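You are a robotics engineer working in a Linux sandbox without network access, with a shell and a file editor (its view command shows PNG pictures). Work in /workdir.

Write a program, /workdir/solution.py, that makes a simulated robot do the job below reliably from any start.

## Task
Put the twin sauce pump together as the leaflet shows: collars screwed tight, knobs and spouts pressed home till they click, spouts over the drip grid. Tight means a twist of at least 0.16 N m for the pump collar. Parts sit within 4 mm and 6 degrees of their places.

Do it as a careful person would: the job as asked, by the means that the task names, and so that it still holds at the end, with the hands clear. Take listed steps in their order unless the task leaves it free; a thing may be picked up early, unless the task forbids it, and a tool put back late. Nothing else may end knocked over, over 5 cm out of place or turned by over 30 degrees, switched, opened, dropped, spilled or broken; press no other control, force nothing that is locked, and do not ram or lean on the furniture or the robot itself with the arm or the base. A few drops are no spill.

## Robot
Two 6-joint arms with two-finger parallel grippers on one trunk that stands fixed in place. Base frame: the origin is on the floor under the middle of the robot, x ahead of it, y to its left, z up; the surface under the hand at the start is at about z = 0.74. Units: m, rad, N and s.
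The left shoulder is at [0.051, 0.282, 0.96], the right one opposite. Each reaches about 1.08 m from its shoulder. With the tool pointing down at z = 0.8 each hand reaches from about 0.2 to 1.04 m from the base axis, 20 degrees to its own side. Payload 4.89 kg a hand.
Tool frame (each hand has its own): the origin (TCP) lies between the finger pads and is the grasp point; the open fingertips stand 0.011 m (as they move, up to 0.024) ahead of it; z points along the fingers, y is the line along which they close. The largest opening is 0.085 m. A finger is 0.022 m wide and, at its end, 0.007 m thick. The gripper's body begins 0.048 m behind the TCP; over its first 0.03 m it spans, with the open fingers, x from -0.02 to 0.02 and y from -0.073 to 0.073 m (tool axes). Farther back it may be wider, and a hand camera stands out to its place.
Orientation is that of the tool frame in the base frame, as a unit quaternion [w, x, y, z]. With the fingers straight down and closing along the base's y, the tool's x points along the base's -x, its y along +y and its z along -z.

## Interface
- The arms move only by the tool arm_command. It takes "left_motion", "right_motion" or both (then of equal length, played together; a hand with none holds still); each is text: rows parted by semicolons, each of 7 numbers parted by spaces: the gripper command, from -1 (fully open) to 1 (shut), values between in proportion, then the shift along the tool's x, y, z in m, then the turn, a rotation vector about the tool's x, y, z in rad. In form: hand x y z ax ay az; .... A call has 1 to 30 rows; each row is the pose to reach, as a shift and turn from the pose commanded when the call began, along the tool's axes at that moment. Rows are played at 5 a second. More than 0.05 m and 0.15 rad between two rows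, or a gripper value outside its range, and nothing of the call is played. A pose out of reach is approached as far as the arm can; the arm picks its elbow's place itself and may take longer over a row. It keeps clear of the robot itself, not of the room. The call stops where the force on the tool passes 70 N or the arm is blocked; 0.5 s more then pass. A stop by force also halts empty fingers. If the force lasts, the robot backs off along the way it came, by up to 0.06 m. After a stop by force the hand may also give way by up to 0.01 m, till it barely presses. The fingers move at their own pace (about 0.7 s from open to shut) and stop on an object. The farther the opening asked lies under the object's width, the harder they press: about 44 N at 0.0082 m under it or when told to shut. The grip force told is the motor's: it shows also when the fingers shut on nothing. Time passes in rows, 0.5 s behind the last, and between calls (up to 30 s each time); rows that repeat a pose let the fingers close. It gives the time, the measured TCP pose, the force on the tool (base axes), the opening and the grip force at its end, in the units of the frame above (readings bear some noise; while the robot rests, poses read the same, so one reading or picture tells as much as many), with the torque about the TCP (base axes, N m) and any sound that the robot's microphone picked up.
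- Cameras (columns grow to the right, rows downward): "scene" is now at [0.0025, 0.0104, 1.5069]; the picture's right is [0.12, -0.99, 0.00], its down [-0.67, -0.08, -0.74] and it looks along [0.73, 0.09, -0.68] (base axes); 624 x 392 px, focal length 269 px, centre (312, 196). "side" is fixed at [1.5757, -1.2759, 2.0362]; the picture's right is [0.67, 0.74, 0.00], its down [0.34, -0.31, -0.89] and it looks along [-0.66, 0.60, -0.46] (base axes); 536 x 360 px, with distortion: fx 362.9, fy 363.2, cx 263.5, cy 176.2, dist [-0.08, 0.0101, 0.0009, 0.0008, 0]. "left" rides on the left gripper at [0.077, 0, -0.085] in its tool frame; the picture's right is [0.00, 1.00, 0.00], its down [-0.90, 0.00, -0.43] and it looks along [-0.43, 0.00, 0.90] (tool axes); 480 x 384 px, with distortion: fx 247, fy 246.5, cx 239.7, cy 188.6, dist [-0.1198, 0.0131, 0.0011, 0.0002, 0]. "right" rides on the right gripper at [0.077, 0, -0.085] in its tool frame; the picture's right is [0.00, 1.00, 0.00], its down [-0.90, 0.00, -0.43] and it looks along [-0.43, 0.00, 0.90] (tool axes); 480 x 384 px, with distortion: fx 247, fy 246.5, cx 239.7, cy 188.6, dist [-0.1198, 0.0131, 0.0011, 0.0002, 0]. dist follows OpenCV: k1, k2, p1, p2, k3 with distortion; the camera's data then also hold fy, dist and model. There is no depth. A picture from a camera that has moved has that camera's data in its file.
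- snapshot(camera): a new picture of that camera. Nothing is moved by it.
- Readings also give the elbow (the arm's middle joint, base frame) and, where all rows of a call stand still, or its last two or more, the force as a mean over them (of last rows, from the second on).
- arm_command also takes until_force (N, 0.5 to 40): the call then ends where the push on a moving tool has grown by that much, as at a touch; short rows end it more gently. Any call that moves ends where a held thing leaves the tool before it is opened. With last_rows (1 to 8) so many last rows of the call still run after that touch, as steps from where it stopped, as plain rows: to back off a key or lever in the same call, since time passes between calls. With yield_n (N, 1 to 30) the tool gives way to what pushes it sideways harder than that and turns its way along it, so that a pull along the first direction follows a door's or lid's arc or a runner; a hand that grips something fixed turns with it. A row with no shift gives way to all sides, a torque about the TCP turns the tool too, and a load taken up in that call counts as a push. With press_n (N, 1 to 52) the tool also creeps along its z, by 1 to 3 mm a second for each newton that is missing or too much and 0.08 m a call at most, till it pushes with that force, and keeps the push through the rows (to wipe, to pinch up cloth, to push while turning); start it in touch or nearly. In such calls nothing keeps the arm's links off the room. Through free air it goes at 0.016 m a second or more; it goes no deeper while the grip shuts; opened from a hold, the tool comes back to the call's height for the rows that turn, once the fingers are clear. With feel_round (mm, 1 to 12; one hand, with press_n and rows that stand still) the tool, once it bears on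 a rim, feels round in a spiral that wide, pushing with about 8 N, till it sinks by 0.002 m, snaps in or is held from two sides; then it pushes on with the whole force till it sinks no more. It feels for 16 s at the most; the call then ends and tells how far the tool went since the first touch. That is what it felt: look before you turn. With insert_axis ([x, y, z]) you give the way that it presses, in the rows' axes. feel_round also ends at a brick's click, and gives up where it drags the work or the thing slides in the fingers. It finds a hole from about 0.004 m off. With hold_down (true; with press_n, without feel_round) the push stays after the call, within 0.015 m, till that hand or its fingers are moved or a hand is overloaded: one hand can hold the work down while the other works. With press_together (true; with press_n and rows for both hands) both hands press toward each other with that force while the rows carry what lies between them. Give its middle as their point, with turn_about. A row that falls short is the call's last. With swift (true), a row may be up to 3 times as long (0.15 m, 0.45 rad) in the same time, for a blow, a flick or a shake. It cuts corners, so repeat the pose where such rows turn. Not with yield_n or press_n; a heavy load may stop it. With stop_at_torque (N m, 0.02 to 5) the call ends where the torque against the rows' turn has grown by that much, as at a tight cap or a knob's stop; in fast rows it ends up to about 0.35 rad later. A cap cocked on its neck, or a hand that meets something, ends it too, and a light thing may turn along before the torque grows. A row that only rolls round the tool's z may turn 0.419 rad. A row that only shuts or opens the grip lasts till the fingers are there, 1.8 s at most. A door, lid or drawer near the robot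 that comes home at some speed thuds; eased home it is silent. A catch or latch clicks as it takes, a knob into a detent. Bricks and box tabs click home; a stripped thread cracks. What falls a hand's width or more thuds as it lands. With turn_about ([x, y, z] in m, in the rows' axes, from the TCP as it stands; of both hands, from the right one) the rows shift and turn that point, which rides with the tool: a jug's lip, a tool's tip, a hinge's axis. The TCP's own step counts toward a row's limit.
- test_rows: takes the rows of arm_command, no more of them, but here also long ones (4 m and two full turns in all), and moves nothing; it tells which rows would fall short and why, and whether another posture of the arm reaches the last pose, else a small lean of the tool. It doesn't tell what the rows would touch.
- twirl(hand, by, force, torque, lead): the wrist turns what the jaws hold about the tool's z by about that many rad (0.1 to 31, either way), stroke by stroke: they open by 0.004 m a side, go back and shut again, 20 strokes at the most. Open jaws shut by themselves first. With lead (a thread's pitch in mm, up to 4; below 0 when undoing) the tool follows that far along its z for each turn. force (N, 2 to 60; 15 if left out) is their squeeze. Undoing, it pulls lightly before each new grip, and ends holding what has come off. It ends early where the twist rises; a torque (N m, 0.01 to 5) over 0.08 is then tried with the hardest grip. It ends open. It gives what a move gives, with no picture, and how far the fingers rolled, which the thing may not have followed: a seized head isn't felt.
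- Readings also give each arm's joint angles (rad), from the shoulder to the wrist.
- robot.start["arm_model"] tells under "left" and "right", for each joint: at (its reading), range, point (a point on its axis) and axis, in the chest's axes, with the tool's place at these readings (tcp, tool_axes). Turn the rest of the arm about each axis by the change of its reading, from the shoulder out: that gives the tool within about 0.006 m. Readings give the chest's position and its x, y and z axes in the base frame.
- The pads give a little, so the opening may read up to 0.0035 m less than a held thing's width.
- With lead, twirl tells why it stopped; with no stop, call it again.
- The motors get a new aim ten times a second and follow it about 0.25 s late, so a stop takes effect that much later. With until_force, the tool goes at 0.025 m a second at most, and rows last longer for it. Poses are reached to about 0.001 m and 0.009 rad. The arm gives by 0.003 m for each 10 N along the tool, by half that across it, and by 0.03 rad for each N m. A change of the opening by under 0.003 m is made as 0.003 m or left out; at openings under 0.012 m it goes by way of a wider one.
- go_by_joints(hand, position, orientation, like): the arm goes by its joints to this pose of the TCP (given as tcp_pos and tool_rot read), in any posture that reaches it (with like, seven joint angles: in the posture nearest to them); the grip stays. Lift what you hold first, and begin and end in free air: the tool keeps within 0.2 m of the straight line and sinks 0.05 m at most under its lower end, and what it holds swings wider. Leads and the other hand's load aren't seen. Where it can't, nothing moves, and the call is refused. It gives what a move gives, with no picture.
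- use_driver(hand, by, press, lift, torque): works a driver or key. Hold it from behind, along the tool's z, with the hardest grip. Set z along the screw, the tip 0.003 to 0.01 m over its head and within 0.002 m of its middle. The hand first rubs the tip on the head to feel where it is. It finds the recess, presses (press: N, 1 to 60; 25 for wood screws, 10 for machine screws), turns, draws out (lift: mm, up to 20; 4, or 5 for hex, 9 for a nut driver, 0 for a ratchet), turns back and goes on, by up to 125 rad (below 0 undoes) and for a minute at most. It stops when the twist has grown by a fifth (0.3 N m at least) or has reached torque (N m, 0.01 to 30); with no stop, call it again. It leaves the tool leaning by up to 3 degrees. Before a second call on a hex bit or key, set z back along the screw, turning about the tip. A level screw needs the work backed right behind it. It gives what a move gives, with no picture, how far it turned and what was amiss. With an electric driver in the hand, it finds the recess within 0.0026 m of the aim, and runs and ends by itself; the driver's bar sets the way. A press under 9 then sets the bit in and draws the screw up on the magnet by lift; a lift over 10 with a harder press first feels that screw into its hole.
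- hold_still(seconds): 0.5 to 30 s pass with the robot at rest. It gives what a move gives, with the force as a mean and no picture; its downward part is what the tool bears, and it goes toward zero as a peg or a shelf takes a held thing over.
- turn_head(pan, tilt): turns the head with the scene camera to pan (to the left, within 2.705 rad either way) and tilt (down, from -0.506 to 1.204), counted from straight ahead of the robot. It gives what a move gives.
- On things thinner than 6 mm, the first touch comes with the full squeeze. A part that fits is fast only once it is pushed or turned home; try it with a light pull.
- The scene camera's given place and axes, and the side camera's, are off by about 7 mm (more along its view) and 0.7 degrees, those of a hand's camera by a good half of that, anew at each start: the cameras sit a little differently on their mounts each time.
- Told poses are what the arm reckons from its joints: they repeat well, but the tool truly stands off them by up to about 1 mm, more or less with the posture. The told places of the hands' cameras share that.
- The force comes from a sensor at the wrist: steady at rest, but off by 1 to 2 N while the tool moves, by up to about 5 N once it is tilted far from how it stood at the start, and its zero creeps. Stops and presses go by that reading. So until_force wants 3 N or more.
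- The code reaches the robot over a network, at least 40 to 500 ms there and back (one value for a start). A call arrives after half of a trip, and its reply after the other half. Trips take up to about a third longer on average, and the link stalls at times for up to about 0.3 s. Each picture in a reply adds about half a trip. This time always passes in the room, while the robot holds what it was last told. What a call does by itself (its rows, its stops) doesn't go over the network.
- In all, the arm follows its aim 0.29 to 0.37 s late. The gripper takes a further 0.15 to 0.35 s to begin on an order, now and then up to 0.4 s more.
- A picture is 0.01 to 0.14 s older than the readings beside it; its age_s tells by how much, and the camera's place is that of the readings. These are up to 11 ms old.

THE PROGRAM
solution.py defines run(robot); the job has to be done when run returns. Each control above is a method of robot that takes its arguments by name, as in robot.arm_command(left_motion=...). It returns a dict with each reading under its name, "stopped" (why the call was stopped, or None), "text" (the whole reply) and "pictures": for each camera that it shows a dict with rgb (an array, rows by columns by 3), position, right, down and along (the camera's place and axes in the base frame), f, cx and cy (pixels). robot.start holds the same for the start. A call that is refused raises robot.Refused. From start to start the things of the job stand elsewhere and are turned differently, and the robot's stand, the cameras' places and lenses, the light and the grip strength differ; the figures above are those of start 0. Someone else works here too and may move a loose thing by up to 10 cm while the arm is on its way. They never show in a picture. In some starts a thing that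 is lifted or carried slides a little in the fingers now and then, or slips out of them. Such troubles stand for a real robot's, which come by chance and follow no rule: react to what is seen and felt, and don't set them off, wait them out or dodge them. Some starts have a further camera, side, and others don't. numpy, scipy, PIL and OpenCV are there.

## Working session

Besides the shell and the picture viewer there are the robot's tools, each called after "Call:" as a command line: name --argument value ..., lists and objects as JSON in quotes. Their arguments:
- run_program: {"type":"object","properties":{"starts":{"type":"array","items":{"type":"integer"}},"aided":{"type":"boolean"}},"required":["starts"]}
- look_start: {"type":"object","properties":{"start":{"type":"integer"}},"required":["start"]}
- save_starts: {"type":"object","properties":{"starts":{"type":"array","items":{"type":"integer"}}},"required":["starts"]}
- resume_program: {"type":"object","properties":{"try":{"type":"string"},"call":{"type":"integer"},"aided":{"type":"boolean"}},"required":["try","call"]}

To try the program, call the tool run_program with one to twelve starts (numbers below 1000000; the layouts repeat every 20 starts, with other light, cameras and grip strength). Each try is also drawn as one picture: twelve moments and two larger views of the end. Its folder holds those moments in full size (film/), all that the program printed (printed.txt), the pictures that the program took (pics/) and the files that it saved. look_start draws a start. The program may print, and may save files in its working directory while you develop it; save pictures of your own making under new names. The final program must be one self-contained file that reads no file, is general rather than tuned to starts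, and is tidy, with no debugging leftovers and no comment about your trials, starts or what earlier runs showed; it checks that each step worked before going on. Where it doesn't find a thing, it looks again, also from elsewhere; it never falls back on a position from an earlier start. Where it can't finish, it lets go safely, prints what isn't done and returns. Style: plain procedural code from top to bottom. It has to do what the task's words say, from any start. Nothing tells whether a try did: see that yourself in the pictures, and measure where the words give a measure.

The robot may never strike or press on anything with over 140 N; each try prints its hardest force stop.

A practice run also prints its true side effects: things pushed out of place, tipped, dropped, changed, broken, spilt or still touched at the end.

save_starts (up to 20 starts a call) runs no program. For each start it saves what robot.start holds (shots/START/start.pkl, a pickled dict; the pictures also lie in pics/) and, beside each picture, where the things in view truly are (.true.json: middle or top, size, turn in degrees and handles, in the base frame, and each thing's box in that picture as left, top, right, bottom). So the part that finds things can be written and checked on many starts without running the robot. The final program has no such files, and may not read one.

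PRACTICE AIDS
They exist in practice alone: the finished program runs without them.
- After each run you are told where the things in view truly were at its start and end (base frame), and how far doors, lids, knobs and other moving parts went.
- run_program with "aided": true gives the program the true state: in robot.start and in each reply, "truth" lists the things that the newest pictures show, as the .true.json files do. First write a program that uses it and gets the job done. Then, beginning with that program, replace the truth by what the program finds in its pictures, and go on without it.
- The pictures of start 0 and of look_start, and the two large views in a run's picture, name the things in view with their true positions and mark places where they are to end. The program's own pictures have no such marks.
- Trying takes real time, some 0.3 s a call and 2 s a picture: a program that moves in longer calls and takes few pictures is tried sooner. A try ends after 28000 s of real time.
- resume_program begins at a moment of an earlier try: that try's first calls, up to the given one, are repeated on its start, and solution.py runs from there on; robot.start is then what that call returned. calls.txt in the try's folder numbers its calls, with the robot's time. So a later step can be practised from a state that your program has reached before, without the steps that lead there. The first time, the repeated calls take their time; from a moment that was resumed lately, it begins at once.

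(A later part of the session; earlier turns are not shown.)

```bash
cd /workdir; cat dev/task.py
```

```text
STEPS = [('left', 'pan'), ('right', 'grid')] + [(hand, name) for name in ('cylinder', 'ball', 'spring', 'plunger', 'collar', 'ring', 'knob', 'sign', 'spout') for hand in SIDE]
# Where the fingertips take each part and how wide it is there, in mm.
GRIPS = {'pan': ((0, 98.5, 9), 3), 'grid': ((0, 0, 17), 12), 'cylinder': ((0, 0, 73), 44.4), 'ball': ((0, 0, 5.5), 19),
         'spring': ((0, 0, 26), 28), 'plunger': ((0, 0, 72), 12), 'collar': ((0, 0, 4), 56), 'ring': ((0, 0, 3), 24),
         'knob': ((0, 0, 7), 38), 'sign': ((0, 0, 23), 50), 'spout': ((-6, 0, 57), 12)}
# Where on the station each part goes, and the heights of its foot as it enters, as it is let go and in the end, in mm.
SEATS = {'pan': (LEDGE - 3, 21, 21, 14), 'grid': (LEDGE + 0.3, 34, 17, 17), 'cylinder': (NECK, 147, 76, 64), 'ball': (NECK, 152, 149, 68),
         'spring': (NECK, 152, 129, 67.5), 'plunger': (NECK, 152, 112.5, 112.5), 'collar': (NECK, 207.5, 146.5, 140),
         'ring': (NECK, 207.5, 156, 156), 'knob': (NECK, 207.5, 199.7, 198.3), 'sign': (SLOT, 147, 135, 135), 'spout': (SOCKET, 150.5, 136.9, 135)}
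ROUND = ('cylinder', 'ball', 'spring', 'plunger', 'collar', 'ring', 'knob')
DROPPED_IN = ('cylinder', 'ball', 'spring')
ON_LEDGE = ('pan', 'grid')
WORLD = {'tray': {}, 'station': {}, 'parts': {}, 'holders': []}


class Stuck(Exception):
    """A step that could not be done."""


def new_part(hand, name, place, axes=np.eye(3)):
    colour, patches = PAINTS[name]
    return dict(name=name, shape=SHAPES[name], paint=[(SAUCE[hand] if colour == 'sauce' else colour, patches)], place=place, axes=axes,
                free=freedom((0.01, 0.01, 0.0003), (0, 0, 0.1 * (name not in ROUND))))


def park(hand):
    STATE['opening'][hand] = WIDE
    travel(hand, WORLD['tray'][hand]['place'] + [-0.12, 0.05 * SIDE[hand], 0.25], pointing(), 0.99)


def find_trays():
    """Find the two blue trays with the head camera, turning the head if they don't show."""
    x, y = np.meshgrid(np.arange(0.3, 1.3, 0.005), np.arange(-0.9, 0.9, 0.005), indexing='ij')
    points = np.dstack([x, y, np.full_like(x, TRAY_FLOOR)])
    for pan, tilt in ((0, 0.75), (0.3, 0.6), (-0.3, 0.9)):
        call('turn_head', pan=pan, tilt=tilt)
        view = look('scene')
        blue = sample(colour_map(view, 'blue'), project(view, points)) * in_sight(view, points)
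        score = 3 * cv2.blur(blue, (55, 63)) - 2.25 * cv2.blur(blue, (67, 75))
        for hand, side in SIDE.items():
            own = score * (side * y > 0)
            if own.max() > 0.35:
                WORLD['tray'][hand] = dict(shape=TRAY, paint=[], place=points.reshape(-1, 3)[own.argmax()], axes=np.eye(3), free=freedom((0.01, 0.01, 0), (0, 0, 0.1)))
        if len(WORLD['tray']) == 2:
            return
    raise Stuck('the trays are not in sight')


def calibrate(hand, views):
    """Work out how the hand's camera sits on its mount, from the round parts in several views and from its own fingers."""
    marks = [locate(views[:1], new_part(hand, name, WORLD['tray'][hand]['place']), 0.15) for name in ('cylinder', 'plunger', 'collar', 'ring', 'knob')]
    marks = [mark for mark in marks if mark['score'] > 0.25]
    sights = []
    for k, mark in enumerate(marks):
        middle = (hull_points(mark) - mark['place']).mean(0) * UP
        for view in views:
            seen = locate([view], mark, 0.02)
            if seen['score'] > 0.25 and seen['count'] > 30:
                sights.append((k, view, middle, project(view, seen['place'] + middle)))
    if len(sights) < 12:
        return False

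    def misses(state):
        shifts = np.c_[state[6:].reshape(-1, 2) * MM, np.zeros(len(marks))]
        errors = [project(view, marks[k]['place'] + shifts[k] + middle, state[:6] * MM) - pixel for k, view, middle, pixel in sights]
        return np.concatenate(errors + [0.03 * state])

    state = least_squares(misses, np.zeros(6 + 2 * len(marks)), loss='cauchy').x * MM
    MOUNT[hand] = state[:6]
    blend = dict(views[0], rgb=np.mean([view['rgb'] for view in views], 0), image=np.mean([view['image'] for view in views], 0), maps={})
    tcp, axes = blend.pop('tool')
    fingers = dict(shape=FINGERS, paint=[], place=tcp, axes=axes, free=freedom((0.003, 0.003, 0.003)))
    fingers = best_fit([blend], spots([blend], fingers, on_table(0.014, 0.001), 4))
    off = fingers['place'] - tcp
    MOUNT[hand] = MOUNT[hand] - np.r_[blend['axes'] @ off, 0, 0, 0]
    for mark, change in zip(marks, state[6:].reshape(-1, 2)):
        mark['place'] = mark['place'] + [*(change - off[:2]), 0]
    fingers.update(place=tcp, free=freedom(), views=[blend] * len(views))
    refine(views, marks + [fingers], (3, 2, 1.5, 1.5), with_mount=True)
    return fingers['match'] > 0.4 and np.median([mark['match'] for mark in marks]) > 0.3


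def survey(hand):
    """Look at the hand's tray from several sides and note where its parts stand."""
    for aside in (0, 0.02, -0.02):
        views = []
        for offset, lean in (((-0.02, 0, 0.28), 0), ((0.02, 0.07, 0.18), 0), ((0.02, -0.07, 0.18), 0), ((0.03, 0, 0.14), 0), ((-0.12, 0, 0.14), 0.35)):
            move(hand, WORLD['tray'][hand]['place'] + offset + [0, aside, 0], pointing(0, lean))
            views.append(look(hand))
        if calibrate(hand, views):
            break
    else:
        raise Stuck(f'the parts on the {hand} tray are not recognised')
    tray = WORLD['tray'][hand] = locate(views, dict(WORLD['tray'][hand], paint=[('blue', rectangle(-150, 150, -126, 126, 0))]), 0.03, 0.12)
    for name in ('grid', 'pan', 'cylinder', 'collar', 'knob', 'ring', 'sign', 'plunger', 'spout', 'spring', 'ball'):
        if (hand, name) in STEPS:
            part = WORLD['parts'][hand, name] = locate(views, new_part(hand, name, tray['place'], tray['axes']), 0.15, 0.12 * (name not in ROUND))
            views = [hide(view, [part]) for view in views]
            if name in HOLDERS:
                WORLD['holders'].append(dict(part, shape=HOLDERS[name]))
    park(hand)


def on_station(station, u, v, z):
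    return station['place'] + station['axes'] @ np.array([u, v, z]) * MM


def gap_between_trays():
    return (WORLD['tray']['left']['place'] + WORLD['tray']['right']['place']) / 2 * [1, 1, 0] + TABLE * UP


def find_station(hand, near):
    """Search for the station about this place, then fit it from close by."""
    guess = dict(shape=BODY + FRAME + BORES, paint=LABELS, place=near, axes=np.eye(3), free=freedom((0.01, 0.01, 0.001), (0, 0, 0.1)))
    for aside in (0, 0.08, -0.08):
        travel(hand, near + [-0.22, aside, 0.27], pointing(0, 0.3), 1.0)
        station = locate([look(hand)], guess, 0.15, 0.3)
        if station['score'] > 0.2:
            travel(hand, on_station(station, -110, 40 * SIDE[hand], 260), pointing(0, 0.35), 1.0)
            station = locate([look(hand)], station, 0.008, 0.02)
            if station['score'] > 0.2:
                return station
    raise Stuck('the station is not in sight')


def working_place():
    """The place between the trays, as far off as may be, where both hands reach all over the station."""
    place = gap_between_trays()
    while any(stretch(hand, place + [SLOT * MM, 0.065 * side, 0.215], pointing()) > 0.8 for hand, side in SIDE.items()):
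        place[0] -= 0.002
    return place


def draw_station(goal):
    """Take the station by its two spout sockets and slide it to the goal, square to the robot."""
    grips = {}
    for hand, side in SIDE.items():
        station = WORLD['station'][hand]
        socket, yaw = on_station(station, SOCKET, 65 * side, 134.5), yaw_of(station['axes']) - 0.6 * side
        lean = lean_to_reach(hand, [socket + 0.06 * UP], yaw, 0.5)
        if lean is None:
            raise Stuck('the station is out of reach')
        axes = pointing(yaw, lean)
        tips = socket + (0.002 + 0.011 * np.sin(lean)) * UP + turn(yaw * UP) @ [0.005, 0, 0]
        grips[hand] = (tips - tip_ahead(0.02) * axes[:, 2], axes)
        STATE['opening'][hand] = 0.042
    move_hands({hand: (place + 0.03 * (UP - axes[:, 2]), axes) for hand, (place, axes) in grips.items()})
    move_hands({hand: (place + 0.025 * UP, axes) for hand, (place, axes) in grips.items()})
    if not move_hands(grips, stride=0.005, until_force=6)['stopped']:
        STATE['opening'].update(left=0.006, right=0.006)
        play({hand: np.zeros((2, 6)) for hand in SIDE})
        if all(abs(reading(hand, 'opening') - 0.02) < 0.004 for hand in SIDE):
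            back = station['axes'].T
            middle = (WORLD['station']['left']['place'] + WORLD['station']['right']['place']) / 2
            ends = {hand: (goal + back @ (place - middle) + [-0.004, 0, 0.0015 + middle[2] - TABLE], back @ axes) for hand, (place, axes) in grips.items()}
            move_hands(ends, stride=0.012)
        STATE['opening'].update(left=0.042, right=0.042)
        play({hand: np.zeros((2, 6)) for hand in SIDE})
    move_hands({hand: (where(hand)[0] + 0.04 * UP - 0.02 * where(hand)[1][:, 2], None) for hand in SIDE})
    for hand in SIDE:
        park(hand)


def bring_station_near():
    """Draw the station to where the hands can work on it from above; returns the place where it stood."""
    goal, near, home = working_place(), gap_between_trays() + [0.13, 0, 0], None
    for _ in range(4):
        for hand in SIDE:
            station = WORLD['station'][hand] = find_station(hand, near)
            near = station['place']
            park(hand)
        home = station['place'] if home is None else home
        if np.linalg.norm(station['place'] - goal) < 0.015 and abs(yaw_of(station['axes'])) < 0.06:
            return home
        draw_station(goal)
        near = goal
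    raise Stuck('the station could not be drawn into reach')


def obstacles(part):
    """Points on everything else that stands on the table."""
    others = [other for other in WORLD['parts'].values() if other is not part and other['place'] is not part['place']]
    station = WORLD['station']['left']
    block = np.mgrid[-25:106:10, -130:131:10, 10:151:20].reshape(3, -1).T
    plate = np.mgrid[-105:-24:10, -130:131:10, 20:21].reshape(3, -1).T
    points = [hull_points(thing) for thing in others + WORLD['holders'] + list(WORLD['tray'].values())]
    return np.concatenate(points + [station['place'] + np.r_[block, plate] * MM @ station['axes'].T])


def clearance(place, axes, opening, points):
    """The least gap between the gripper in this pose and the points."""
    x, y, z = ((points - place) @ axes).T
    back = tip_ahead(opening) - z
    fingers = np.max([abs(x) - np.where(back < 0.036, 0.011, 0.02), abs(y) - np.minimum(opening / 2 + 0.008 + 0.45 * np.maximum(back, 0), 0.075), -back], 0)
    body = np.max([x - 0.11, -x - 0.045, abs(y) - 0.06, 0.08 - back], 0)
    return min(fingers.min(), body.min())


def plan_grip(hand, part):
    """The tool pose and opening that take the part with the most room to spare."""
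    name = part['name']
    tips, width = np.array(GRIPS[name][0]) * MM, GRIPS[name][1] * MM
    yaws = np.arange(-7, 8) * 0.225 if name in ROUND else [yaw_of(part['axes'])]
    points, plans = obstacles(part), []
    for yaw in yaws:
        spot = part['place'] + part['axes'] @ tips
        lean = lean_to_reach(hand, [spot + 0.07 * UP], yaw, 0.2 * (name in ON_LEDGE), 0.7)
        if lean is None:
            continue
        axes = pointing(yaw, lean)
        spot[2] = max(spot[2], part['place'][2] + 0.002 + 0.011 * np.sin(lean))
        place = spot - tip_ahead(width) * axes[:, 2]
        for room in (0.018, 0.01):
            gap = clearance(place, axes, width + room, points)
            plans.append((min(gap, 0.004) + 0.2 * room - 0.001 * abs(yaw) - 0.005 * lean, place, axes, width + room))
    if not plans:
        raise Stuck(f'the {hand} {name} is out of reach')
    return max(plans, key=lambda plan: plan[0])[1:]


def search_part(hand, name):
    """Look all over the tray and round it for a part that is not where it was."""
    last = WORLD['parts'][hand, name]
    others = [part for part in WORLD['parts'].values() if part is not last]
    views, STATE['opening'][hand] = [], WIDE
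    for offset, yaw in (((-0.03, 0, 0.25), 0), ((-0.03, 0.06, 0.22), -0.5), ((-0.03, -0.06, 0.22), 0.5)):
        travel(hand, np.r_[min(last['place'][0], 0.85), last['place'][1], TRAY_FLOOR] + offset, pointing(yaw), 0.99)
        views.append(hide(look(hand), others))
    part = locate(views, last, 0.15, 0.3 * (name not in ROUND))
    if part['score'] < 0.15:
        raise Stuck(f'the {hand} {name} is not to be found')
    WORLD['parts'][hand, name] = part


def spot_part(hand, name):
    """Fit the part in a new picture; tells whether it still stands where it was."""
    last = WORLD['parts'][hand, name]
    part = locate([look(hand)], last, 0.008, 0.04 * (name not in ROUND))
    if part['score'] < 0.18 or np.linalg.norm(part['place'] - last['place']) > 0.006:
        return False
    WORLD['parts'][hand, name] = part
    return True


def holds(hand, name):
    return abs(reading(hand, 'opening') - GRIPS[name][1] * MM) < min(0.004, 0.6 * GRIPS[name][1] * MM)


def take(hand, name):
    """Pick the part up; returns its pose in the tool's frame, or None."""
    place, axes, opening = plan_grip(hand, WORLD['parts'][hand, name])
    STATE['opening'][hand] = WIDE
    travel(hand, np.r_[place[:2], max(place[2] + 0.035, TRAY_FLOOR + 0.13)], axes, TRAY_FLOOR + 0.16)
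    if not spot_part(hand, name):
        return None
    top = hull_points(WORLD['parts'][hand, name])[:, 2].max()
    place, axes, STATE['opening'][hand] = plan_grip(hand, WORLD['parts'][hand, name])
    move(hand, np.r_[place[:2], where(hand)[0][2]], axes, rest=3)
    if where(hand)[0][2] > top + 0.07:
        if feel_down(hand, where(hand)[0][2] - top - 0.05, 0.005) or not spot_part(hand, name):
            return None
    part = WORLD['parts'][hand, name]
    place, axes, _ = plan_grip(hand, part)
    move(hand, np.r_[place[:2], where(hand)[0][2]], axes)
    if move(hand, place, stride=0.005, until_force=5)['stopped']:
        return None
    set_jaws(hand, max(GRIPS[name][1] - 14, 0) * MM)
    if not holds(hand, name):
        set_jaws(hand, opening)
        return None
    here, axes = where(hand)
    facing = turn(yaw_of(axes) * UP) if name in ROUND else part['axes']
    local = (part['place'] - here) @ axes
    local[1] = (-facing @ GRIPS[name][0] * MM) @ axes[:, 1]
    move(hand, here + 0.055 * UP, stride=0.012)
    return dict(part, place=local, axes=axes.T @ facing)


def in_hand(hand, held):
    """The held part in the base frame."""
    here, axes = where(hand)
    return dict(held, place=here + axes @ held['place'], axes=axes @ held['axes'])


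def seat(hand, name, height):
    return on_station(WORLD['station'][hand], SEATS[name][0], 65 * SIDE[hand] * (name not in ON_LEDGE), height)


def foot_height(hand, held):
    return (in_hand(hand, held)['place'][2] - TABLE) / MM


def tool_over_seat(hand, held, height):
    axes = WORLD['station'][hand]['axes'] @ held['axes'].T
    return seat(hand, held['name'], height) - axes @ held['place'], axes


def check_grip(hand, view, held):
    """See whether the part has slid down in the fingers, and take that into account."""
    part = in_hand(hand, held)
    guess = dict(part, place=part['place'] - 0.005 * UP, free=freedom((0.0005, 0.0005, 0.002)))
    seen = best_fit([view], spots([view], guess, [(0.001 * np.eye(6)[2], 7)], 3))
    slide = part['place'][2] - seen['place'][2]
    if held['name'] not in ('ball', 'spring', 'spout') and seen['score'] > 0.28 and slide > 0.003:
        held['place'] = held['place'] - slide * UP @ where(hand)[1]
    return seen


def see_station(hand, view):
    station = locate([view], dict(WORLD['station'][hand], paint=[]), 0.004, 0.02)
    if station['score'] > 0.18:
        WORLD['station'][hand] = station
    return station['score'] > 0.18


def carry(hand, place, axes):
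    """Carry the held part up and level with its seat, then in from the side, clear of the parts that are on."""
    across = WORLD['station'][hand]['axes'][:, 1]
    corner = place + across * (across @ (where(hand)[0] - place))
    return travel(hand, corner, axes, place[2]) and not move(hand, place)['stopped']


def set_in(hand, held):
    """Carry the held part over its seat and lower it in; tells whether it is there."""
    name = held['name']
    _, entry, rest, _ = SEATS[name]
    beyond, deep_enough = 4 * (name not in DROPPED_IN), rest + (4 if name == 'knob' else 8.5)
    if not (holds(hand, name) and carry(hand, *tool_over_seat(hand, held, entry + 25))):
        return False
    for spiral in (4, 7, 10):
        view = look(hand)
        check_grip(hand, view, held)
        if name not in ON_LEDGE and not see_station(hand, hide(view, [in_hand(hand, held)])):
            raise Stuck('the station is not where it was')
        move(hand, *tool_over_seat(hand, held, entry + 25))
        if not move(hand, *tool_over_seat(hand, held, entry + 10), stride=0.005, until_force=5)['stopped']:
            settle(hand, seat(hand, name, entry + 10), held['place'])
            feel_down(hand, (entry + 10 - rest + beyond) * MM)
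        if foot_height(hand, held) > deep_enough and holds(hand, name):
            press(hand, 8, feel_round=spiral)
            if foot_height(hand, held) > deep_enough:
                feel_down(hand, (foot_height(hand, held) - rest + beyond) * MM)
        if foot_height(hand, held) < deep_enough or not holds(hand, name):
            return holds(hand, name)
        shift(hand, (entry + 25 - foot_height(hand, held)) * MM * UP)
    raise Stuck(f'the {hand} {name} does not go in')


def let_go(hand):
    set_jaws(hand, min(float(reading(hand, 'opening')) + 0.009, WIDE))
    move(hand, where(hand)[0] + 0.04 * UP, stride=0.015)


def press_home(hand, forces):
    """Press harder and harder till the part clicks."""
    for force in forces:
        if 'snap' not in STATE['heard']:
            press(hand, force)
    press(hand, 2)
    return 'snap' in STATE['heard']


def press_knob(hand):
    """Press the knob home with the tips of the shut fingers."""
    STATE['opening'][hand] = 0.012
    move(hand, seat(hand, 'knob', SEATS['knob'][2] + 24 + 12) + tip_ahead(0.012) * UP, pointing(), rest=4)
    clicked = feel_down(hand, 0.017) and press_home(hand, (25, 35, 44, 52))
    shift(hand, 0.025 * UP)
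    return clicked


def fingertips_at(hand, u, z):
    """The pose in which the open fingertips stand side by side before the station, ready to push."""
    station = WORLD['station'][hand]
    axes = pointing(yaw_of(station['axes']), 0.3)
    return on_station(station, u - 10.5, 0, z) - tip_ahead(WIDE) * axes[:, 2], axes


def nudge_pan(hand):
    """The pan rests on the front rim of its frame: push it back till it drops in."""
    STATE['opening'][hand] = WIDE
    move(hand, *fingertips_at(hand, LEDGE - 42, 60), rest=2)
    if not move(hand, *fingertips_at(hand, LEDGE - 37, 28), stride=0.005, until_force=5)['stopped']:
        move(hand, *fingertips_at(hand, LEDGE - 26.5, 28), stride=0.001, until_force=4)
    move(hand, *fingertips_at(hand, LEDGE - 37, 28), stride=0.005)


def screw_collar(hand):
    """Turn the collar down its thread till the twist tells that it is tight."""
    start = where(hand)[0][2]
    for _ in range(3):
        reply = call('twirl', hand=hand, by=16, force=20, torque=0.25, lead=3)
        STATE['aim'].pop(hand)
        STATE['opening'][hand] = float(reading(hand, 'opening'))
        if 'rose to the torque' in (reply['stopped'] or ''):
            return start - where(hand)[0][2] > 0.002
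    return False


def check_seat(hand, name):
    """Look at the part that was set in."""
    STATE['opening'][hand] = WIDE
    station = WORLD['station'][hand]
    if name in ON_LEDGE:
        move(hand, on_station(station, -115, 0, 125), pointing(yaw_of(station['axes']), 0.3), rest=3)
    else:
        move(hand, seat(hand, name, SEATS[name][1] + 55 + 45 * (name in ('plunger', 'spout'))), pointing(yaw_of(station['axes'])), rest=3)
    view = look(hand)
    part = new_part(hand, name, seat(hand, name, SEATS[name][3]), station['axes'])
    part['free'] = freedom((0.002, 0.002, 0.002), (0.02, 0.05, 0.03 * (name not in ROUND)))
    return best_fit([view], [part])


def fit_part(hand, name):
    """Fetch one part, set it in and make it fast."""
    for _ in range(5):
        held = take(hand, name)
        STATE['heard'] = ''
        if held is not None and set_in(hand, held):
            break
        shift(hand, 0.04 * UP)
        search_part(hand, name)
    else:
        raise Stuck(f'the {hand} {name} could not be brought to its place')
    del WORLD['parts'][hand, name]
    if name == 'collar' and not screw_collar(hand):
        raise Stuck(f'the {hand} collar does not get tight')
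    if name == 'spout' and not press_home(hand, (14, 20, 27, 35, 42)):
        raise Stuck(f'the {hand} spout does not click')
    let_go(hand)
    if name == 'pan':
        nudge_pan(hand)
    if name == 'knob' and not press_knob(hand):
        raise Stuck(f'the {hand} knob does not click')
    check_seat(hand, name)
    if name in ('pan', 'cylinder'):
        gone = FRAME if name == 'pan' else BORES[hand == 'right':][:1]
        for station in WORLD['station'].values():
            station['shape'] = [edge for edge in station['shape'] if edge not in gone]
    park(hand)


def push_station_back(home):
    """Push the station back to where it stood, with both fingertips on the front edge of its plate."""
    hand = 'right'
    station = WORLD['station'][hand]
    way = (home - station['place']) * [1, 1, 0]
    if np.linalg.norm(way) < 0.03:
        return
    place, axes = fingertips_at(hand, -105 - 14, 7)
    travel(hand, place + 0.04 * UP, axes, 0.99)
    if not move(hand, place, stride=0.005, until_force=5)['stopped']:
        move(hand, place + [0.014, 0, 0], stride=0.004)
        move(hand, place + [0.014, 0, 0] + way, stride=0.008)
    shift(hand, np.array([-0.04, 0, 0.02]))
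    find_station(hand, home)
    park(hand)


def assemble(left_to_do):
    find_trays()
    for hand in SIDE:
        survey(hand)
    home = bring_station_near()
    while left_to_do:
        fit_part(*left_to_do[0])
        del left_to_do[0]
    push_station_back(home)


def run(robot):
    STATE.update(robot=robot, reply=robot.start)
    left_to_do = list(STEPS)
    try:
        assemble(left_to_do)
    except (Stuck, robot.Refused) as trouble:
        print(f'Stopped: {trouble}. Not done:', ', '.join(f'{hand} {name}' for hand, name in left_to_do))
```

```bash
cd /workdir/dev; for f in xdev.py xdrop.py xds.py xe2.py ed.py sm.py lg.sh dbg.py pf.py g6.py g7.py g3.py; do echo "#### $f"; cat $f; done; ls ../runs | tail -30; nproc
```

```text
#### xdev.py


# ---- dev logging
import pickle, re, time, traceback, os
N = [0]; CALLS = [0]; LOG = open('log.txt', 'w'); TRUTH = [None]
def log(*a): print(*a, file=LOG, flush=True)
def rv(R): return np.round(np.degrees(Rot.from_matrix(R).as_rotvec()), 1)
def mm(p): return np.round(np.asarray(p) / MM, 1)
def look(camera):
    reply = STATE['robot'].snapshot(camera=camera)
    N[0] += 1; CALLS[0] += 1
    pic = dict(reply['pictures'][camera])
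    pic['rgb'] = cv2.imencode('.png', pic['rgb'])[1]
    pickle.dump(dict(pic=pic, cam=camera, mount={k: v.copy() for k, v in MOUNT.items()}, truth=reply.get('truth'), world=WORLD, r={k: v for k, v in STATE['reply'].items() if k not in ('pictures', 'truth')}), open(f'v{N[0]:03d}.pkl', 'wb'))
    TRUTH[0] = reply.get('truth')
    log(f'   look v{N[0]:03d}', camera, 'call', CALLS[0])
    return make_view(reply['pictures'][camera], camera, STATE['reply'])
def truth_near(name, place):
    c = [t for t in TRUTH[0] or [] if name in t['name'].split()]
    if not c: return ''
    t = min(c, key=lambda t: np.linalg.norm(np.array(t['centre']) - place))
    return f"| true {t['centre']} yaw {t['yaw']} tilt {t['tilt']} z {t['foot_top_z']}"
_call = call
def call(control, **a):
    r = _call(control, **a); CALLS[0] += 1
    extra = [l for l in r['text'].split('\n') if not re.match(r'(time_s|left|right|chest|head|stopped)', l)]
    hands = [h for h in SIDE if h + '_motion' in a or a.get('hand') == h]
    opts = {k: v for k, v in a.items() if 'motion' not in k}
    if 'left the tool' in (r['stopped'] or ''): print('SLIP call', CALLS[0], [mm(r[h + '_tcp_pos']) for h in hands], r['stopped'][:30])
    if r['stopped'] or extra or opts:
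        for h in hands:
            log('    ', CALLS[0], h, opts, mm(r[h + '_tcp_pos']), 'F', r[h + '_force'], 'o', r[h + '_opening'], 'g', r[h + '_finger_force'], (r['stopped'] or '')[:110], extra or '')
    return r
def wrap(name, after=None, before=None):
    f = globals()[name]
    def g(*a, **k):
        if before: before(*a, **k)
        out = f(*a, **k)
        if after: after(out, *a, **k)
        return out
    globals()[name] = g
def desc(t): return f"{mm(t['place'])} {rv(t['axes'])} s {t.get('score', 0):.2f} m {t['match']:.2f} n {t['count']}"
wrap('locate', lambda t, views, thing, span, *a: None if QUIET[0] else log('    locate', t.get('name', 'station' if len(t['shape']) > 6 else 'tray'), span, desc(t), truth_near(t.get('name', 'station'), t['place'])))
QUIET = [0]
wrap('calibrate', lambda ok, hand, v: (QUIET.__setitem__(0, 0), log('mount', hand, ok, mm(MOUNT[hand]))), lambda *a: QUIET.__setitem__(0, 1))
def save_state(hand, name):
    log('STEP', hand, name, 'call', CALLS[0], 't', STATE['reply']['time_s'])
    pickle.dump(dict(world=WORLD, mount=MOUNT, state={k: STATE[k] for k in ('opening', 'aim', 'heard')}, calls=CALLS[0]), open(f'state_{hand}_{name}.pk', 'wb'))
wrap('fit_part', None, save_state)
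wrap('push_station_back', None, lambda home: save_state('push', 'back'))
wrap('take', lambda held, hand, name: log('  take', None if held is None else (mm(held['place']), reading(hand, 'opening'), reading(hand, 'finger_force'), rv(aimed(hand) @ DOWN))))
def _cg(seen, hand, view, held):
    p = in_hand(hand, held); A = where(hand)[1]
    log('  grip', mm((seen['place'] - p['place']) @ A), rv(A.T @ seen['axes'] @ p['axes'].T @ A), f"s {seen['score']:.2f} n {seen['count']}", 'reck', mm(p['place']), truth_near(held['name'], p['place']))
_check_grip = check_grip
def check_grip(hand, view, held):
    old = dict(held); seen = _check_grip(hand, view, held); _cg(seen, hand, view, old)
    if old['place'] is not held['place']: print('slide', hand, held['name'], mm(held['place'] - old['place']))
wrap('foot_height', lambda z, hand, held: log('      foot', mm((in_hand(hand, held)['place'] - WORLD['station'][hand]['place']) @ WORLD['station'][hand]['axes'])) if LAST.get('c') != CALLS[0] and not LAST.update(c=CALLS[0]) else None)
LAST = {}
wrap('check_seat', lambda t, hand, name: log('  seat', mm((t['place'] - seat(hand, name, SEATS[name][3]))), rv(t['axes'] @ WORLD['station'][hand]['axes'].T), f"s {t['score']:.2f} n {t['count']}", truth_near(name, t['place'])))
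wrap('working_place', lambda p: log('goal', mm(p)))
wrap('search_part', None, lambda hand, name: (log('  SEARCH', hand, name), print('search', hand, name)))
_run = run
def run(robot):
    try:
        _run(robot)
    except Exception:
        traceback.print_exc(file=LOG); print(traceback.format_exc()[-600:])
    log('END', CALLS[0], STATE['reply']['time_s'])
#### xdrop.py

# ---- dev: forced drops
RNG = np.random.default_rng()
DROP = {'rows': None}
_call2 = call
def call(control, **a):
    if control == 'arm_command' and DROP['rows'] is not None and DROP['armed']():
        key = DROP['hand'] + '_motion'
        rows = a[key].split('; ')
        if DROP['rows'] < len(rows):
            k = DROP['rows']; DROP['rows'] = None
            a[key] = '; '.join(r if i < k else '-1 ' + r.split(' ', 1)[1] for i, r in enumerate(rows[:k + 4]))
            _call2(control, **a)
            _call2(control, **{key: '-1 0 0 0 0 0 0; -1 0 0 0 0 0 0; -1 0 0 0 0 0 0'})
            r = _call2(control, **{key: rows[0].split(' ')[0] + ' 0 0 0 0 0 0'})
            STATE['aim'].pop(DROP['hand'], None)
            log('  DROPPED at', mm(where(DROP['hand'])[0]))
            r = STATE['reply'] = dict(r, stopped='stopped: the held thing left the tool')
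            return r
        DROP['rows'] -= len(rows)
    return _call2(control, **a)
def arm_drop(hand, name, most=32):
    DROP.update(hand=hand, rows=int(RNG.integers(3, most)), armed=lambda: reading(hand, 'finger_force') > 15 and holds(hand, name))
#### xds.py

def fit_part(hand, name):
    log('STEP', hand, name, 'call', CALLS[0])
    arm_drop(hand, name, 22 if name in ON_LEDGE else 32)
    try:
        held = take(hand, name)
    except Stuck:
        held = None
    if held is None:
        DROP['rows'] = None; log('  NOT TAKEN'); shift(hand, 0.04 * UP); park(hand); return
    if holds(hand, name):
        carry(hand, *tool_over_seat(hand, held, SEATS[name][1] + 25))
    if DROP['rows'] is not None:
        DROP['rows'] = 0; shift(hand, 0.003 * UP, rest=3)
    WORLD['parts'].pop((hand, name))
    at = where(hand)[0] + [0, -0.1 * (name == 'pan'), 0]
    STATE['opening'][hand] = WIDE
    seen = []
    for offset, yaw in (((-0.03, 0, 0.25), 0), ((-0.03, 0.05, 0.25), -0.6), ((-0.03, -0.05, 0.25), 0.6)):
        travel(hand, np.r_[min(at[0], 0.83), at[1], TRAY_FLOOR] + offset, pointing(yaw), 0.99)
        look(hand)
        seen += [t for t in TRUTH[0] if name in t['name'].split() and t not in seen]
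    old = [p['place'][:2] for (h, n), p in WORLD['parts'].items() if n == name] + GONE.get(name, [])
    seen = [t for t in seen if all(np.linalg.norm(np.array(t['centre'][:2]) - o) > 0.035 * (name == 'spout') + 0.008 for o in old)]
    if seen:
        t = min(seen, key=lambda t: np.linalg.norm(np.array(t['centre'][:2]) - at[:2]))
        GONE.setdefault(name, []).append(np.array(t['centre'][:2]))
        log('  LIES', t['centre'], t['yaw'], t['tilt'], t['foot_top_z'], 'from', mm(at))
        c = np.array(t['centre'])
        if 0.5 < c[0] < 1.0 and c[2] > 0.7:
            near_station = abs(c[1] - 0.05) < 0.24
            for yaw in (0, -0.8, 0.8):
                place = np.r_[c[:2], max(c[2] + 0.1, 0.86 + 0.06 * near_station)]
                lean = lean_to_reach(hand, [place], yaw, 0, 0.5)
                if lean is not None:
                    travel(hand, place, pointing(yaw, lean), 0.92); look(hand)
    else:
        log('  LOST from', mm(at))
    park(hand)
GONE = {}
def push_station_back(home): pass
#### xe2.py

def bore_view(hand):
    st = WORLD['station'][hand]
    STATE['opening'][hand] = WIDE
    axes = pointing(yaw_of(st['axes']) + 1.0 * SIDE[hand])
    move(hand, seat(hand, 'ball', 185) - 0.077 * axes[:, 0], axes, rest=3)
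    log('BORE', hand); look(hand)
_cs = check_seat
def check_seat(hand, name):
    if name in ('cylinder', 'ball', 'spring'): bore_view(hand)
    return _cs(hand, name)
_fp = fit_part
def fit_part(hand, name):
    look('scene')
    if name == 'sign':
        p = WORLD['parts'][hand, name]['place']
        travel(hand, p + [0, 0, 0.14], pointing(1.5 * SIDE[hand]), 0.95)
        move(hand, p + [0, 0, 0.12], pointing(2.7 * SIDE[hand])); log('BACK'); look(hand)
        move(hand, p + [0, 0, 0.14], pointing(1.5 * SIDE[hand])); park(hand)
    _fp(hand, name)
    if (hand, name) in (('right', 'collar'),):
        for h in SIDE:
            st = WORLD['station'][h]
            goal = on_station(st, -5, 0, 175)
            travel(h, goal + [-0.03, 0, 0.07], pointing(), 1.0)
            for lean in (0.8, 1.57, 1.75):
                r = move(h, goal + [-0.03, 0, 0.07] if lean < 1 else goal, pointing(0, lean)); log('LEVEL', mm(goal), mm(where(h)[0]), rv(where(h)[1] @ DOWN), r[h + '_joint angles'], r[h + '_force'], r['stopped'])
                if lean == 1.57: look(h); look('scene')
            move(h, goal + [-0.03, 0, 0.07], pointing(0, 0.8)); move(h, None, pointing()); park(h)
_cg2 = check_grip
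def check_grip(hand, view, held):
    if held['name'] == 'spout':
        other = 'right' if hand == 'left' else 'left'
        st = WORLD['station'][other]; s = SIDE[hand]
        for u, v, z, yaw, lean in ((-40, -55, 250, 1.2, 0.45), (-50, -50, 245, 1.2, 0.65)):
            travel(other, on_station(st, u, v * s, z), pointing(yaw * s, lean), 1.0)
            log('SIDEVIEW', hand, mm(in_hand(hand, held)['place'])); look(other)
        park(other)
    return _cg2(hand, view, held)
#### ed.py
class F:
    def __init__(s,n): s.n=n; s.s=open('/workdir/dev/'+n).read()
    def rep(s,a,b):
        assert s.s.count(a)==1,(a,s.s.count(a)); s.s=s.s.replace(a,b); s.save()
    def func(s,name,new):
        import re
        m=re.search(r'^def '+name+r'\(.*?(?=^\S|\Z)',s.s[0:],re.S|re.M)
        i=s.s.index('def '+name+'(') if s.s.startswith('def '+name) else s.s.index('\ndef '+name+'(')+1
        m=re.search(r'\n(?=\S)',s.s[i:]); j=i+m.start()+1 if m else len(s.s)
        s.s=s.s[:i]+(new.strip('\n')+'\n\n\n' if new else '')+s.s[j:]; s.s=s.s.rstrip('\n')+'\n'; s.save()
    def save(s): open('/workdir/dev/'+s.n,'w').write(s.s)
#### sm.py
import sys,re,glob
# compact per-step summary
for d in sorted(sum([glob.glob('/workdir/runs/'+a+'*') for a in sys.argv[1:]],[])):
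    print('==',d.split('/')[-1]); line=''
    for l in open(d+'/log.txt'):
        l=re.sub(r'\s+',' ',l).replace('[ ','[').replace(' ]',']')
        if l.startswith('STEP'): print(line); line=l.split()[1][0].upper()+' '+l.split()[2][:6].ljust(6)
        elif l.startswith(' grip'): line+=' G'+re.match(r' grip (.*?) n',l).group(1)
        elif l.startswith(' foot'): line+=' f'+l[6:].strip()
        elif l.startswith(' seat'): line+=' S'+re.match(r' seat (.*?) n',l).group(1)
        elif 'SEARCH' in l: line+=' SEARCH'
        elif 'feel_round' in l: line+=' FEEL'
        elif 'rolled' in l: line+=' rolled '+re.search(r'rolled: (\S+?)\'',l).group(1)
        if 'heard' in l: line+=' '+re.search(r'heard: (.*?)\'',l).group(1)+''.join('@'+x for x in re.findall(r"press_n': (\d+)",l))
        if l.startswith(' locate station 0.004'): line+=' st'+re.search(r' s (\S+)',l).group(1)
    print(line)
#### lg.sh
# usage: lg.sh run_dir from-pattern to-pattern
sed -n "/$2/,/$3/p" /workdir/runs/$1/log.txt | grep -v "look v" | sed -e "s/stopped in row.*//" -e "s/{'until_force': \([0-9]\)}/uf\1/" -e "s/'insert_axis': \[[^]]*\]//" | cut -c1-${W:-200}
#### dbg.py
import sys,pickle,glob,time
from PIL import Image
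for f in ('vis','shapes','fit','mot','task'): exec(open(f'/workdir/dev/{f}.py').read())
def lv(n,d,usemount=True):
    if isinstance(d,int): d=glob.glob(f'/workdir/runs/{d:03d}_*')[0]
    if isinstance(n,int): n=f'v{n:03d}'
    D=pickle.load(open(f'{d}/{n}.pkl','rb'))
    if D['pic']['rgb'].ndim<3: D['pic']['rgb']=cv2.imdecode(D['pic']['rgb'],1)
    v=make_view(D['pic'],D.get('cam','left'),D['r']); v['D']=D
    if usemount and 'mount' in D: MOUNT.update(D['mount'])
    return v
def show(tag, t):
    print(tag, np.round(t['place'] / MM, 1), np.round(np.degrees(Rot.from_matrix(t['axes']).as_rotvec()), 2), 'match', round(t['match'], 2), t['count'])
def overlay(v,items,size=400,pad=12,full=False):
    items=[(t['shape'],t['place'],t['axes']) if isinstance(t,dict) else t for t in items]
    px=np.concatenate([edge_samples(v,*it)[1] for it in items]+[np.zeros((0,2))])
    if full or len(px)==0: c=np.array([240,192]); half=240
    else: c=(px.min(0)+px.max(0))/2; half=(px.max(0)-px.min(0)).max()/2+pad
    s=size/(2*half); M=np.array([[-s,0,size/2+s*c[0]],[0,-s,size/2+s*c[1]]])
    im=cv2.warpAffine(v['rgb'],M,(size,size),flags=cv2.INTER_CUBIC)
    for p in px@M[:,:2].T+M[:,2]: cv2.circle(im,(int(p[0]*8),int(p[1]*8)),7,(0,255,0),-1,cv2.LINE_AA,3)
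    return im[size//10:-size//10] if full else im
def grid(ims,cols,name='a'):
    ims=list(ims)
    while len(ims)%cols: ims.append(ims[0]*0)
    Image.fromarray(np.vstack([np.hstack(ims[i:i+cols]) for i in range(0,len(ims),cols)])).save(f'/workdir/pics/{name}.png')
def plane(v,o,a,b,na,nb,res=0.2,tick=10):
    A,B=np.meshgrid(np.arange(*na,res),np.arange(nb[1],nb[0],-res)); P=np.array(o)+MM*(A[...,None]*a+B[...,None]*b)
    im=np.ascontiguousarray(cv2.remap(v['rgb'],project(v,P).astype(np.float32),None,cv2.INTER_CUBIC))
    for t in np.arange(np.ceil(na[0]/tick),na[1]/tick)*tick:
        X=int((t-na[0])/res); im[:,X]=im[:,X]*0.7+[0,76,0]; cv2.putText(im,f'{t:.0f}',(X+2,12),0,0.35,(255,255,0))
    for t in np.arange(np.ceil(nb[0]/tick),nb[1]/tick)*tick:
        Y=min(int((nb[1]-t)/res),len(im)-1); im[Y]=im[Y]*0.7+[0,76,0]; cv2.putText(im,f'{t:.0f}',(2,Y-2),0,0.35,(255,255,0))
    return im
def pack(ims,W=1600,name='a'):
    x=y=h=0; out=np.zeros((3000,W,3),np.uint8)
    for im in ims:
        if x+im.shape[1]>W: x=0;y+=h+4;h=0
        out[y:y+im.shape[0],x:x+im.shape[1]]=im; x+=im.shape[1]+4; h=max(h,im.shape[0])
    Image.fromarray(out[:y+h]).save(f'/workdir/pics/{name}.png')
DS=[f'/workdir/runs/015_start{s}' for s in (0,2,3,7,10,13,16,17,25,34)]
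def up(v,s=1):
    im=np.ascontiguousarray(v['rgb'][::-1,::-1])
    return im if s==1 else cv2.resize(im,None,fx=s,fy=s,interpolation=cv2.INTER_AREA)
OFF = dict(pan=(-225, 0), grid=(-225, 0), cylinder=(0, 85), ball=(-160, 0), spring=(-80, 85), plunger=(0, 0), collar=(-80, 0), ring=(-160, 85), knob=(-102.5, -85), sign=(-160, -85), spout=(10, -85))
def true_parts(d,hand):
    T=pickle.load(open(d+'/truth0.pk','rb')); sg=1 if hand=='left' else -1
    ts=[t for t in T if t['name'].split()[-1] in OFF and t['centre'][1]*sg>0.1]
    A=np.array([OFF[t['name'].split()[-1]] for t in ts])*MM; B=np.array([t['centre'][:2] for t in ts])
    a,b=(A-A.mean(0))@[1,1j],(B-B.mean(0))@[1,1j]; R=turn(UP*np.angle((b*a.conj()).sum()))
    return {n:(np.r_[B.mean(0),0.744]+R@np.r_[np.array(o)*MM-A.mean(0),0],R) for n,o in OFF.items() if n!=('grid' if sg>0 else 'pan')}
def true_station(d):
    t=[t for t in pickle.load(open(d+'/truth0.pk','rb')) if 'station' in t['name']][0]
    return np.r_[t['centre'][:2],0.74],turn(UP*np.radians(t['yaw']+90))
import os
REF=pickle.load(open('/workdir/dev/ref.pk','rb')) if os.path.exists('/workdir/dev/ref.pk') else {}
def dv(n,d):
    v=lv(n,d,False); MOUNT[v['camera']]=REF[d,v['camera']].copy(); return v
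#### pf.py
exec(open('dbg.py').read())
import re
def steps(d):
    out={}; cur=('pre','pre')
    for l in open(d+'/log.txt'):
        if l.startswith('STEP'): cur=tuple(l.split()[1:3])
        if 'look v' in l: out.setdefault(cur,[]).append(int(l.split()[1][1:]))
    return out
def tr(v,name,near):
    c=[t for t in v['D']['truth'] or [] if name in t['name'].split()]
    if not c: return None
    t=min(c,key=lambda t:np.linalg.norm(np.array(t['centre'][:2])-near[:2]))
    return t
def parfit(items,shape,D,reaches=(3,2,1.5,1.5),prior=0.05):
    """items: (view,mount,place,axes); shape(D)->shape"""
    keys=list(D); x=np.array([D[k] for k in keys],float); x0=x.copy()
    for reach in reaches:
        J=[];R=[];W=[]
        for v,m,p,A in items:
            MOUNT[v['camera']]=m; eye=(camera_pose(v)[0]-p)@A
            pts,tg=outline(shape(dict(zip(keys,x))),eye); w=p+pts@A.T; px=project(v,w); al=project(v,w+MM*tg@A.T)-px; al/=np.linalg.norm(al,axis=1,keepdims=True)
            nr=np.c_[al[:,1],-al[:,0]]; s=in_sight(v,w)
            if s.sum()<4: continue
            cols=[]
            for k in range(len(x)):
                q=outline(shape(dict(zip(keys,x+1e-4*np.eye(len(x))[k]))),eye)[0]
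                cols.append(((project(v,p+q@A.T)-px)*nr).sum(1)/1e-4 if len(q)==len(pts) else 0*s)
            o,wt=find_edges(v,px[s],nr[s],reach); J.append(np.array(cols).T[s]); R.append(o); W.append(wt)
        J,R,W=map(np.concatenate,(J,R,W)); st=np.zeros(len(x))
        for wd in (1,.6,.4,.3,.3):
            t=W**2/(1+((R-J@st)/(wd*reach))**2)**2
            st=np.linalg.solve(J.T@(J*t[:,None])+prior*len(items)*np.eye(len(x)),J.T@(R*t)-prior*len(items)*(x-x0))
        x+=st
        print({k:round(float(a),2) for k,a in zip(keys,x)},'match',round((W*np.exp(-.5*(R/.7)**2)).mean(),3))
    return dict(zip(keys,x))
#### g6.py
exec(open('pf.py').read())
def cases(run='021'):
    out=[]
    for d in sorted(glob.glob(f'/workdir/runs/{run}_*')):
        cur=None
        for l in open(d+'/log.txt'):
            f=lambda s:np.array(s.replace(',',' ').split(),float)
            a=re.findall(r'\[([^\]]*)\]',l)
            if l.startswith('STEP'): cur=dict(d=d,hand=l.split()[1],name=l.split()[2],views=[],drop=False,c=None)
            elif l.startswith('  DROPPED'): cur['drop']=True; cur['at']=f(a[0])*MM; out.append(cur)
            elif 'look v' in l and cur and cur['drop']: cur['views'].append(int(l.split()[1][1:]))
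            elif l.startswith('  LIES'): cur['c']=f(a[0]); cur['tilt']=int(re.search(r'\] \S+ (\d+) \[',l).group(1)); cur['yaw']=float(re.search(r'\] (\S+) \d+ \[',l).group(1))
    return out
def crop(v,c,half=0.055,size=260):
    px=project(v,np.array([c]))[0]; h=half*v['focal'][0]/np.linalg.norm(c-v['place']); s=size/2/h
    M=np.array([[-s,0,size/2+s*px[0]],[0,-s,size/2+s*px[1]]])
    return cv2.warpAffine(v['rgb'],M,(size,size),flags=cv2.INTER_CUBIC)
if __name__=='__main__':
    ims=[]
    for c in cases():
        if c['c'] is not None and c['tilt']>10 and c['name']!='ball' and len(c['views'])>3:
            im=crop(lv(c['views'][3],c['d']),c['c']); cv2.putText(im,f"{c['name']} {c['tilt']}",(3,14),0,0.5,(0,255,0)); ims.append(im)
    print(len(ims)); grid(ims,6)
#### g7.py
exec(open('g6.py').read().split("if __name__")[0])
def tagged(d,tag):
    out=[];on=None
    for l in open(d+'/log.txt'):
        if l.startswith('STEP'): cur=tuple(l.split()[1:3])
        if l.startswith(tag): on=l
        elif on and 'look v' in l: out.append((int(l.split()[1][1:]),cur,on)); on=None
    return out
if __name__=='__main__':
    ims=[]
    for s in (19,29):
        d=f'/workdir/runs/023_start{s}'
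        for n,cur,_ in tagged(d,'BORE'):
            v=lv(n,d); st=v['D']['world']['station'][cur[0]]
            ims.append(crop(v,on_station(st,50,65*SIDE[cur[0]],120),0.025,200))
        for n,cur,_ in tagged(d,'BACK'):
            v=lv(n,d); p=[q for k,q in v['D']['world']['parts'].items() if k==(v['camera'],'sign')][0]
            ims.append(crop(v,p['place']+0.02*UP,0.04,200))
    grid(ims,8)
    d='/workdir/runs/023_start29'
    grid([up(lv(n,d)) for n,cur,_ in tagged(d,'SIDEVIEW')][:4],4,'b')
#### g3.py
import re,glob,sys,numpy as np
S={}
for d in sorted(sum([glob.glob('/workdir/runs/'+a+'*') for a in sys.argv[1:]],[])):
    for l in open(d+'/log.txt'):
        if l.startswith('STEP'): cur=l.split()[2]
        if l.startswith('  seat'):
            a=re.findall(r'\[([^\]]*)\]',l); f=lambda s:np.array(s.replace(',',' ').split(),float)
            S.setdefault(cur,[]).append(np.r_[f(a[0]),f(a[1]),float(re.search(r' s (\S+)',l).group(1))])
np.set_printoptions(precision=2,suppress=True,linewidth=200)
for k,v in S.items():
    v=np.array(v); print(k.ljust(9),len(v),'min',v.min(0),'max',v.max(0))
018_start5
019_start11
019_start14
019_start15
019_start18
019_start19
019_start6
019_start8
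019_start9
020_start14
020_start19
020_start20
020_start21
020_start22
020_start23
020_start24
020_start26
020_start27
020_start28
020_start8
020_start9
021_start0
021_start13
021_start17
021_start22
021_start7
022_start17
023_start19
023_start29
023_start31
2
```

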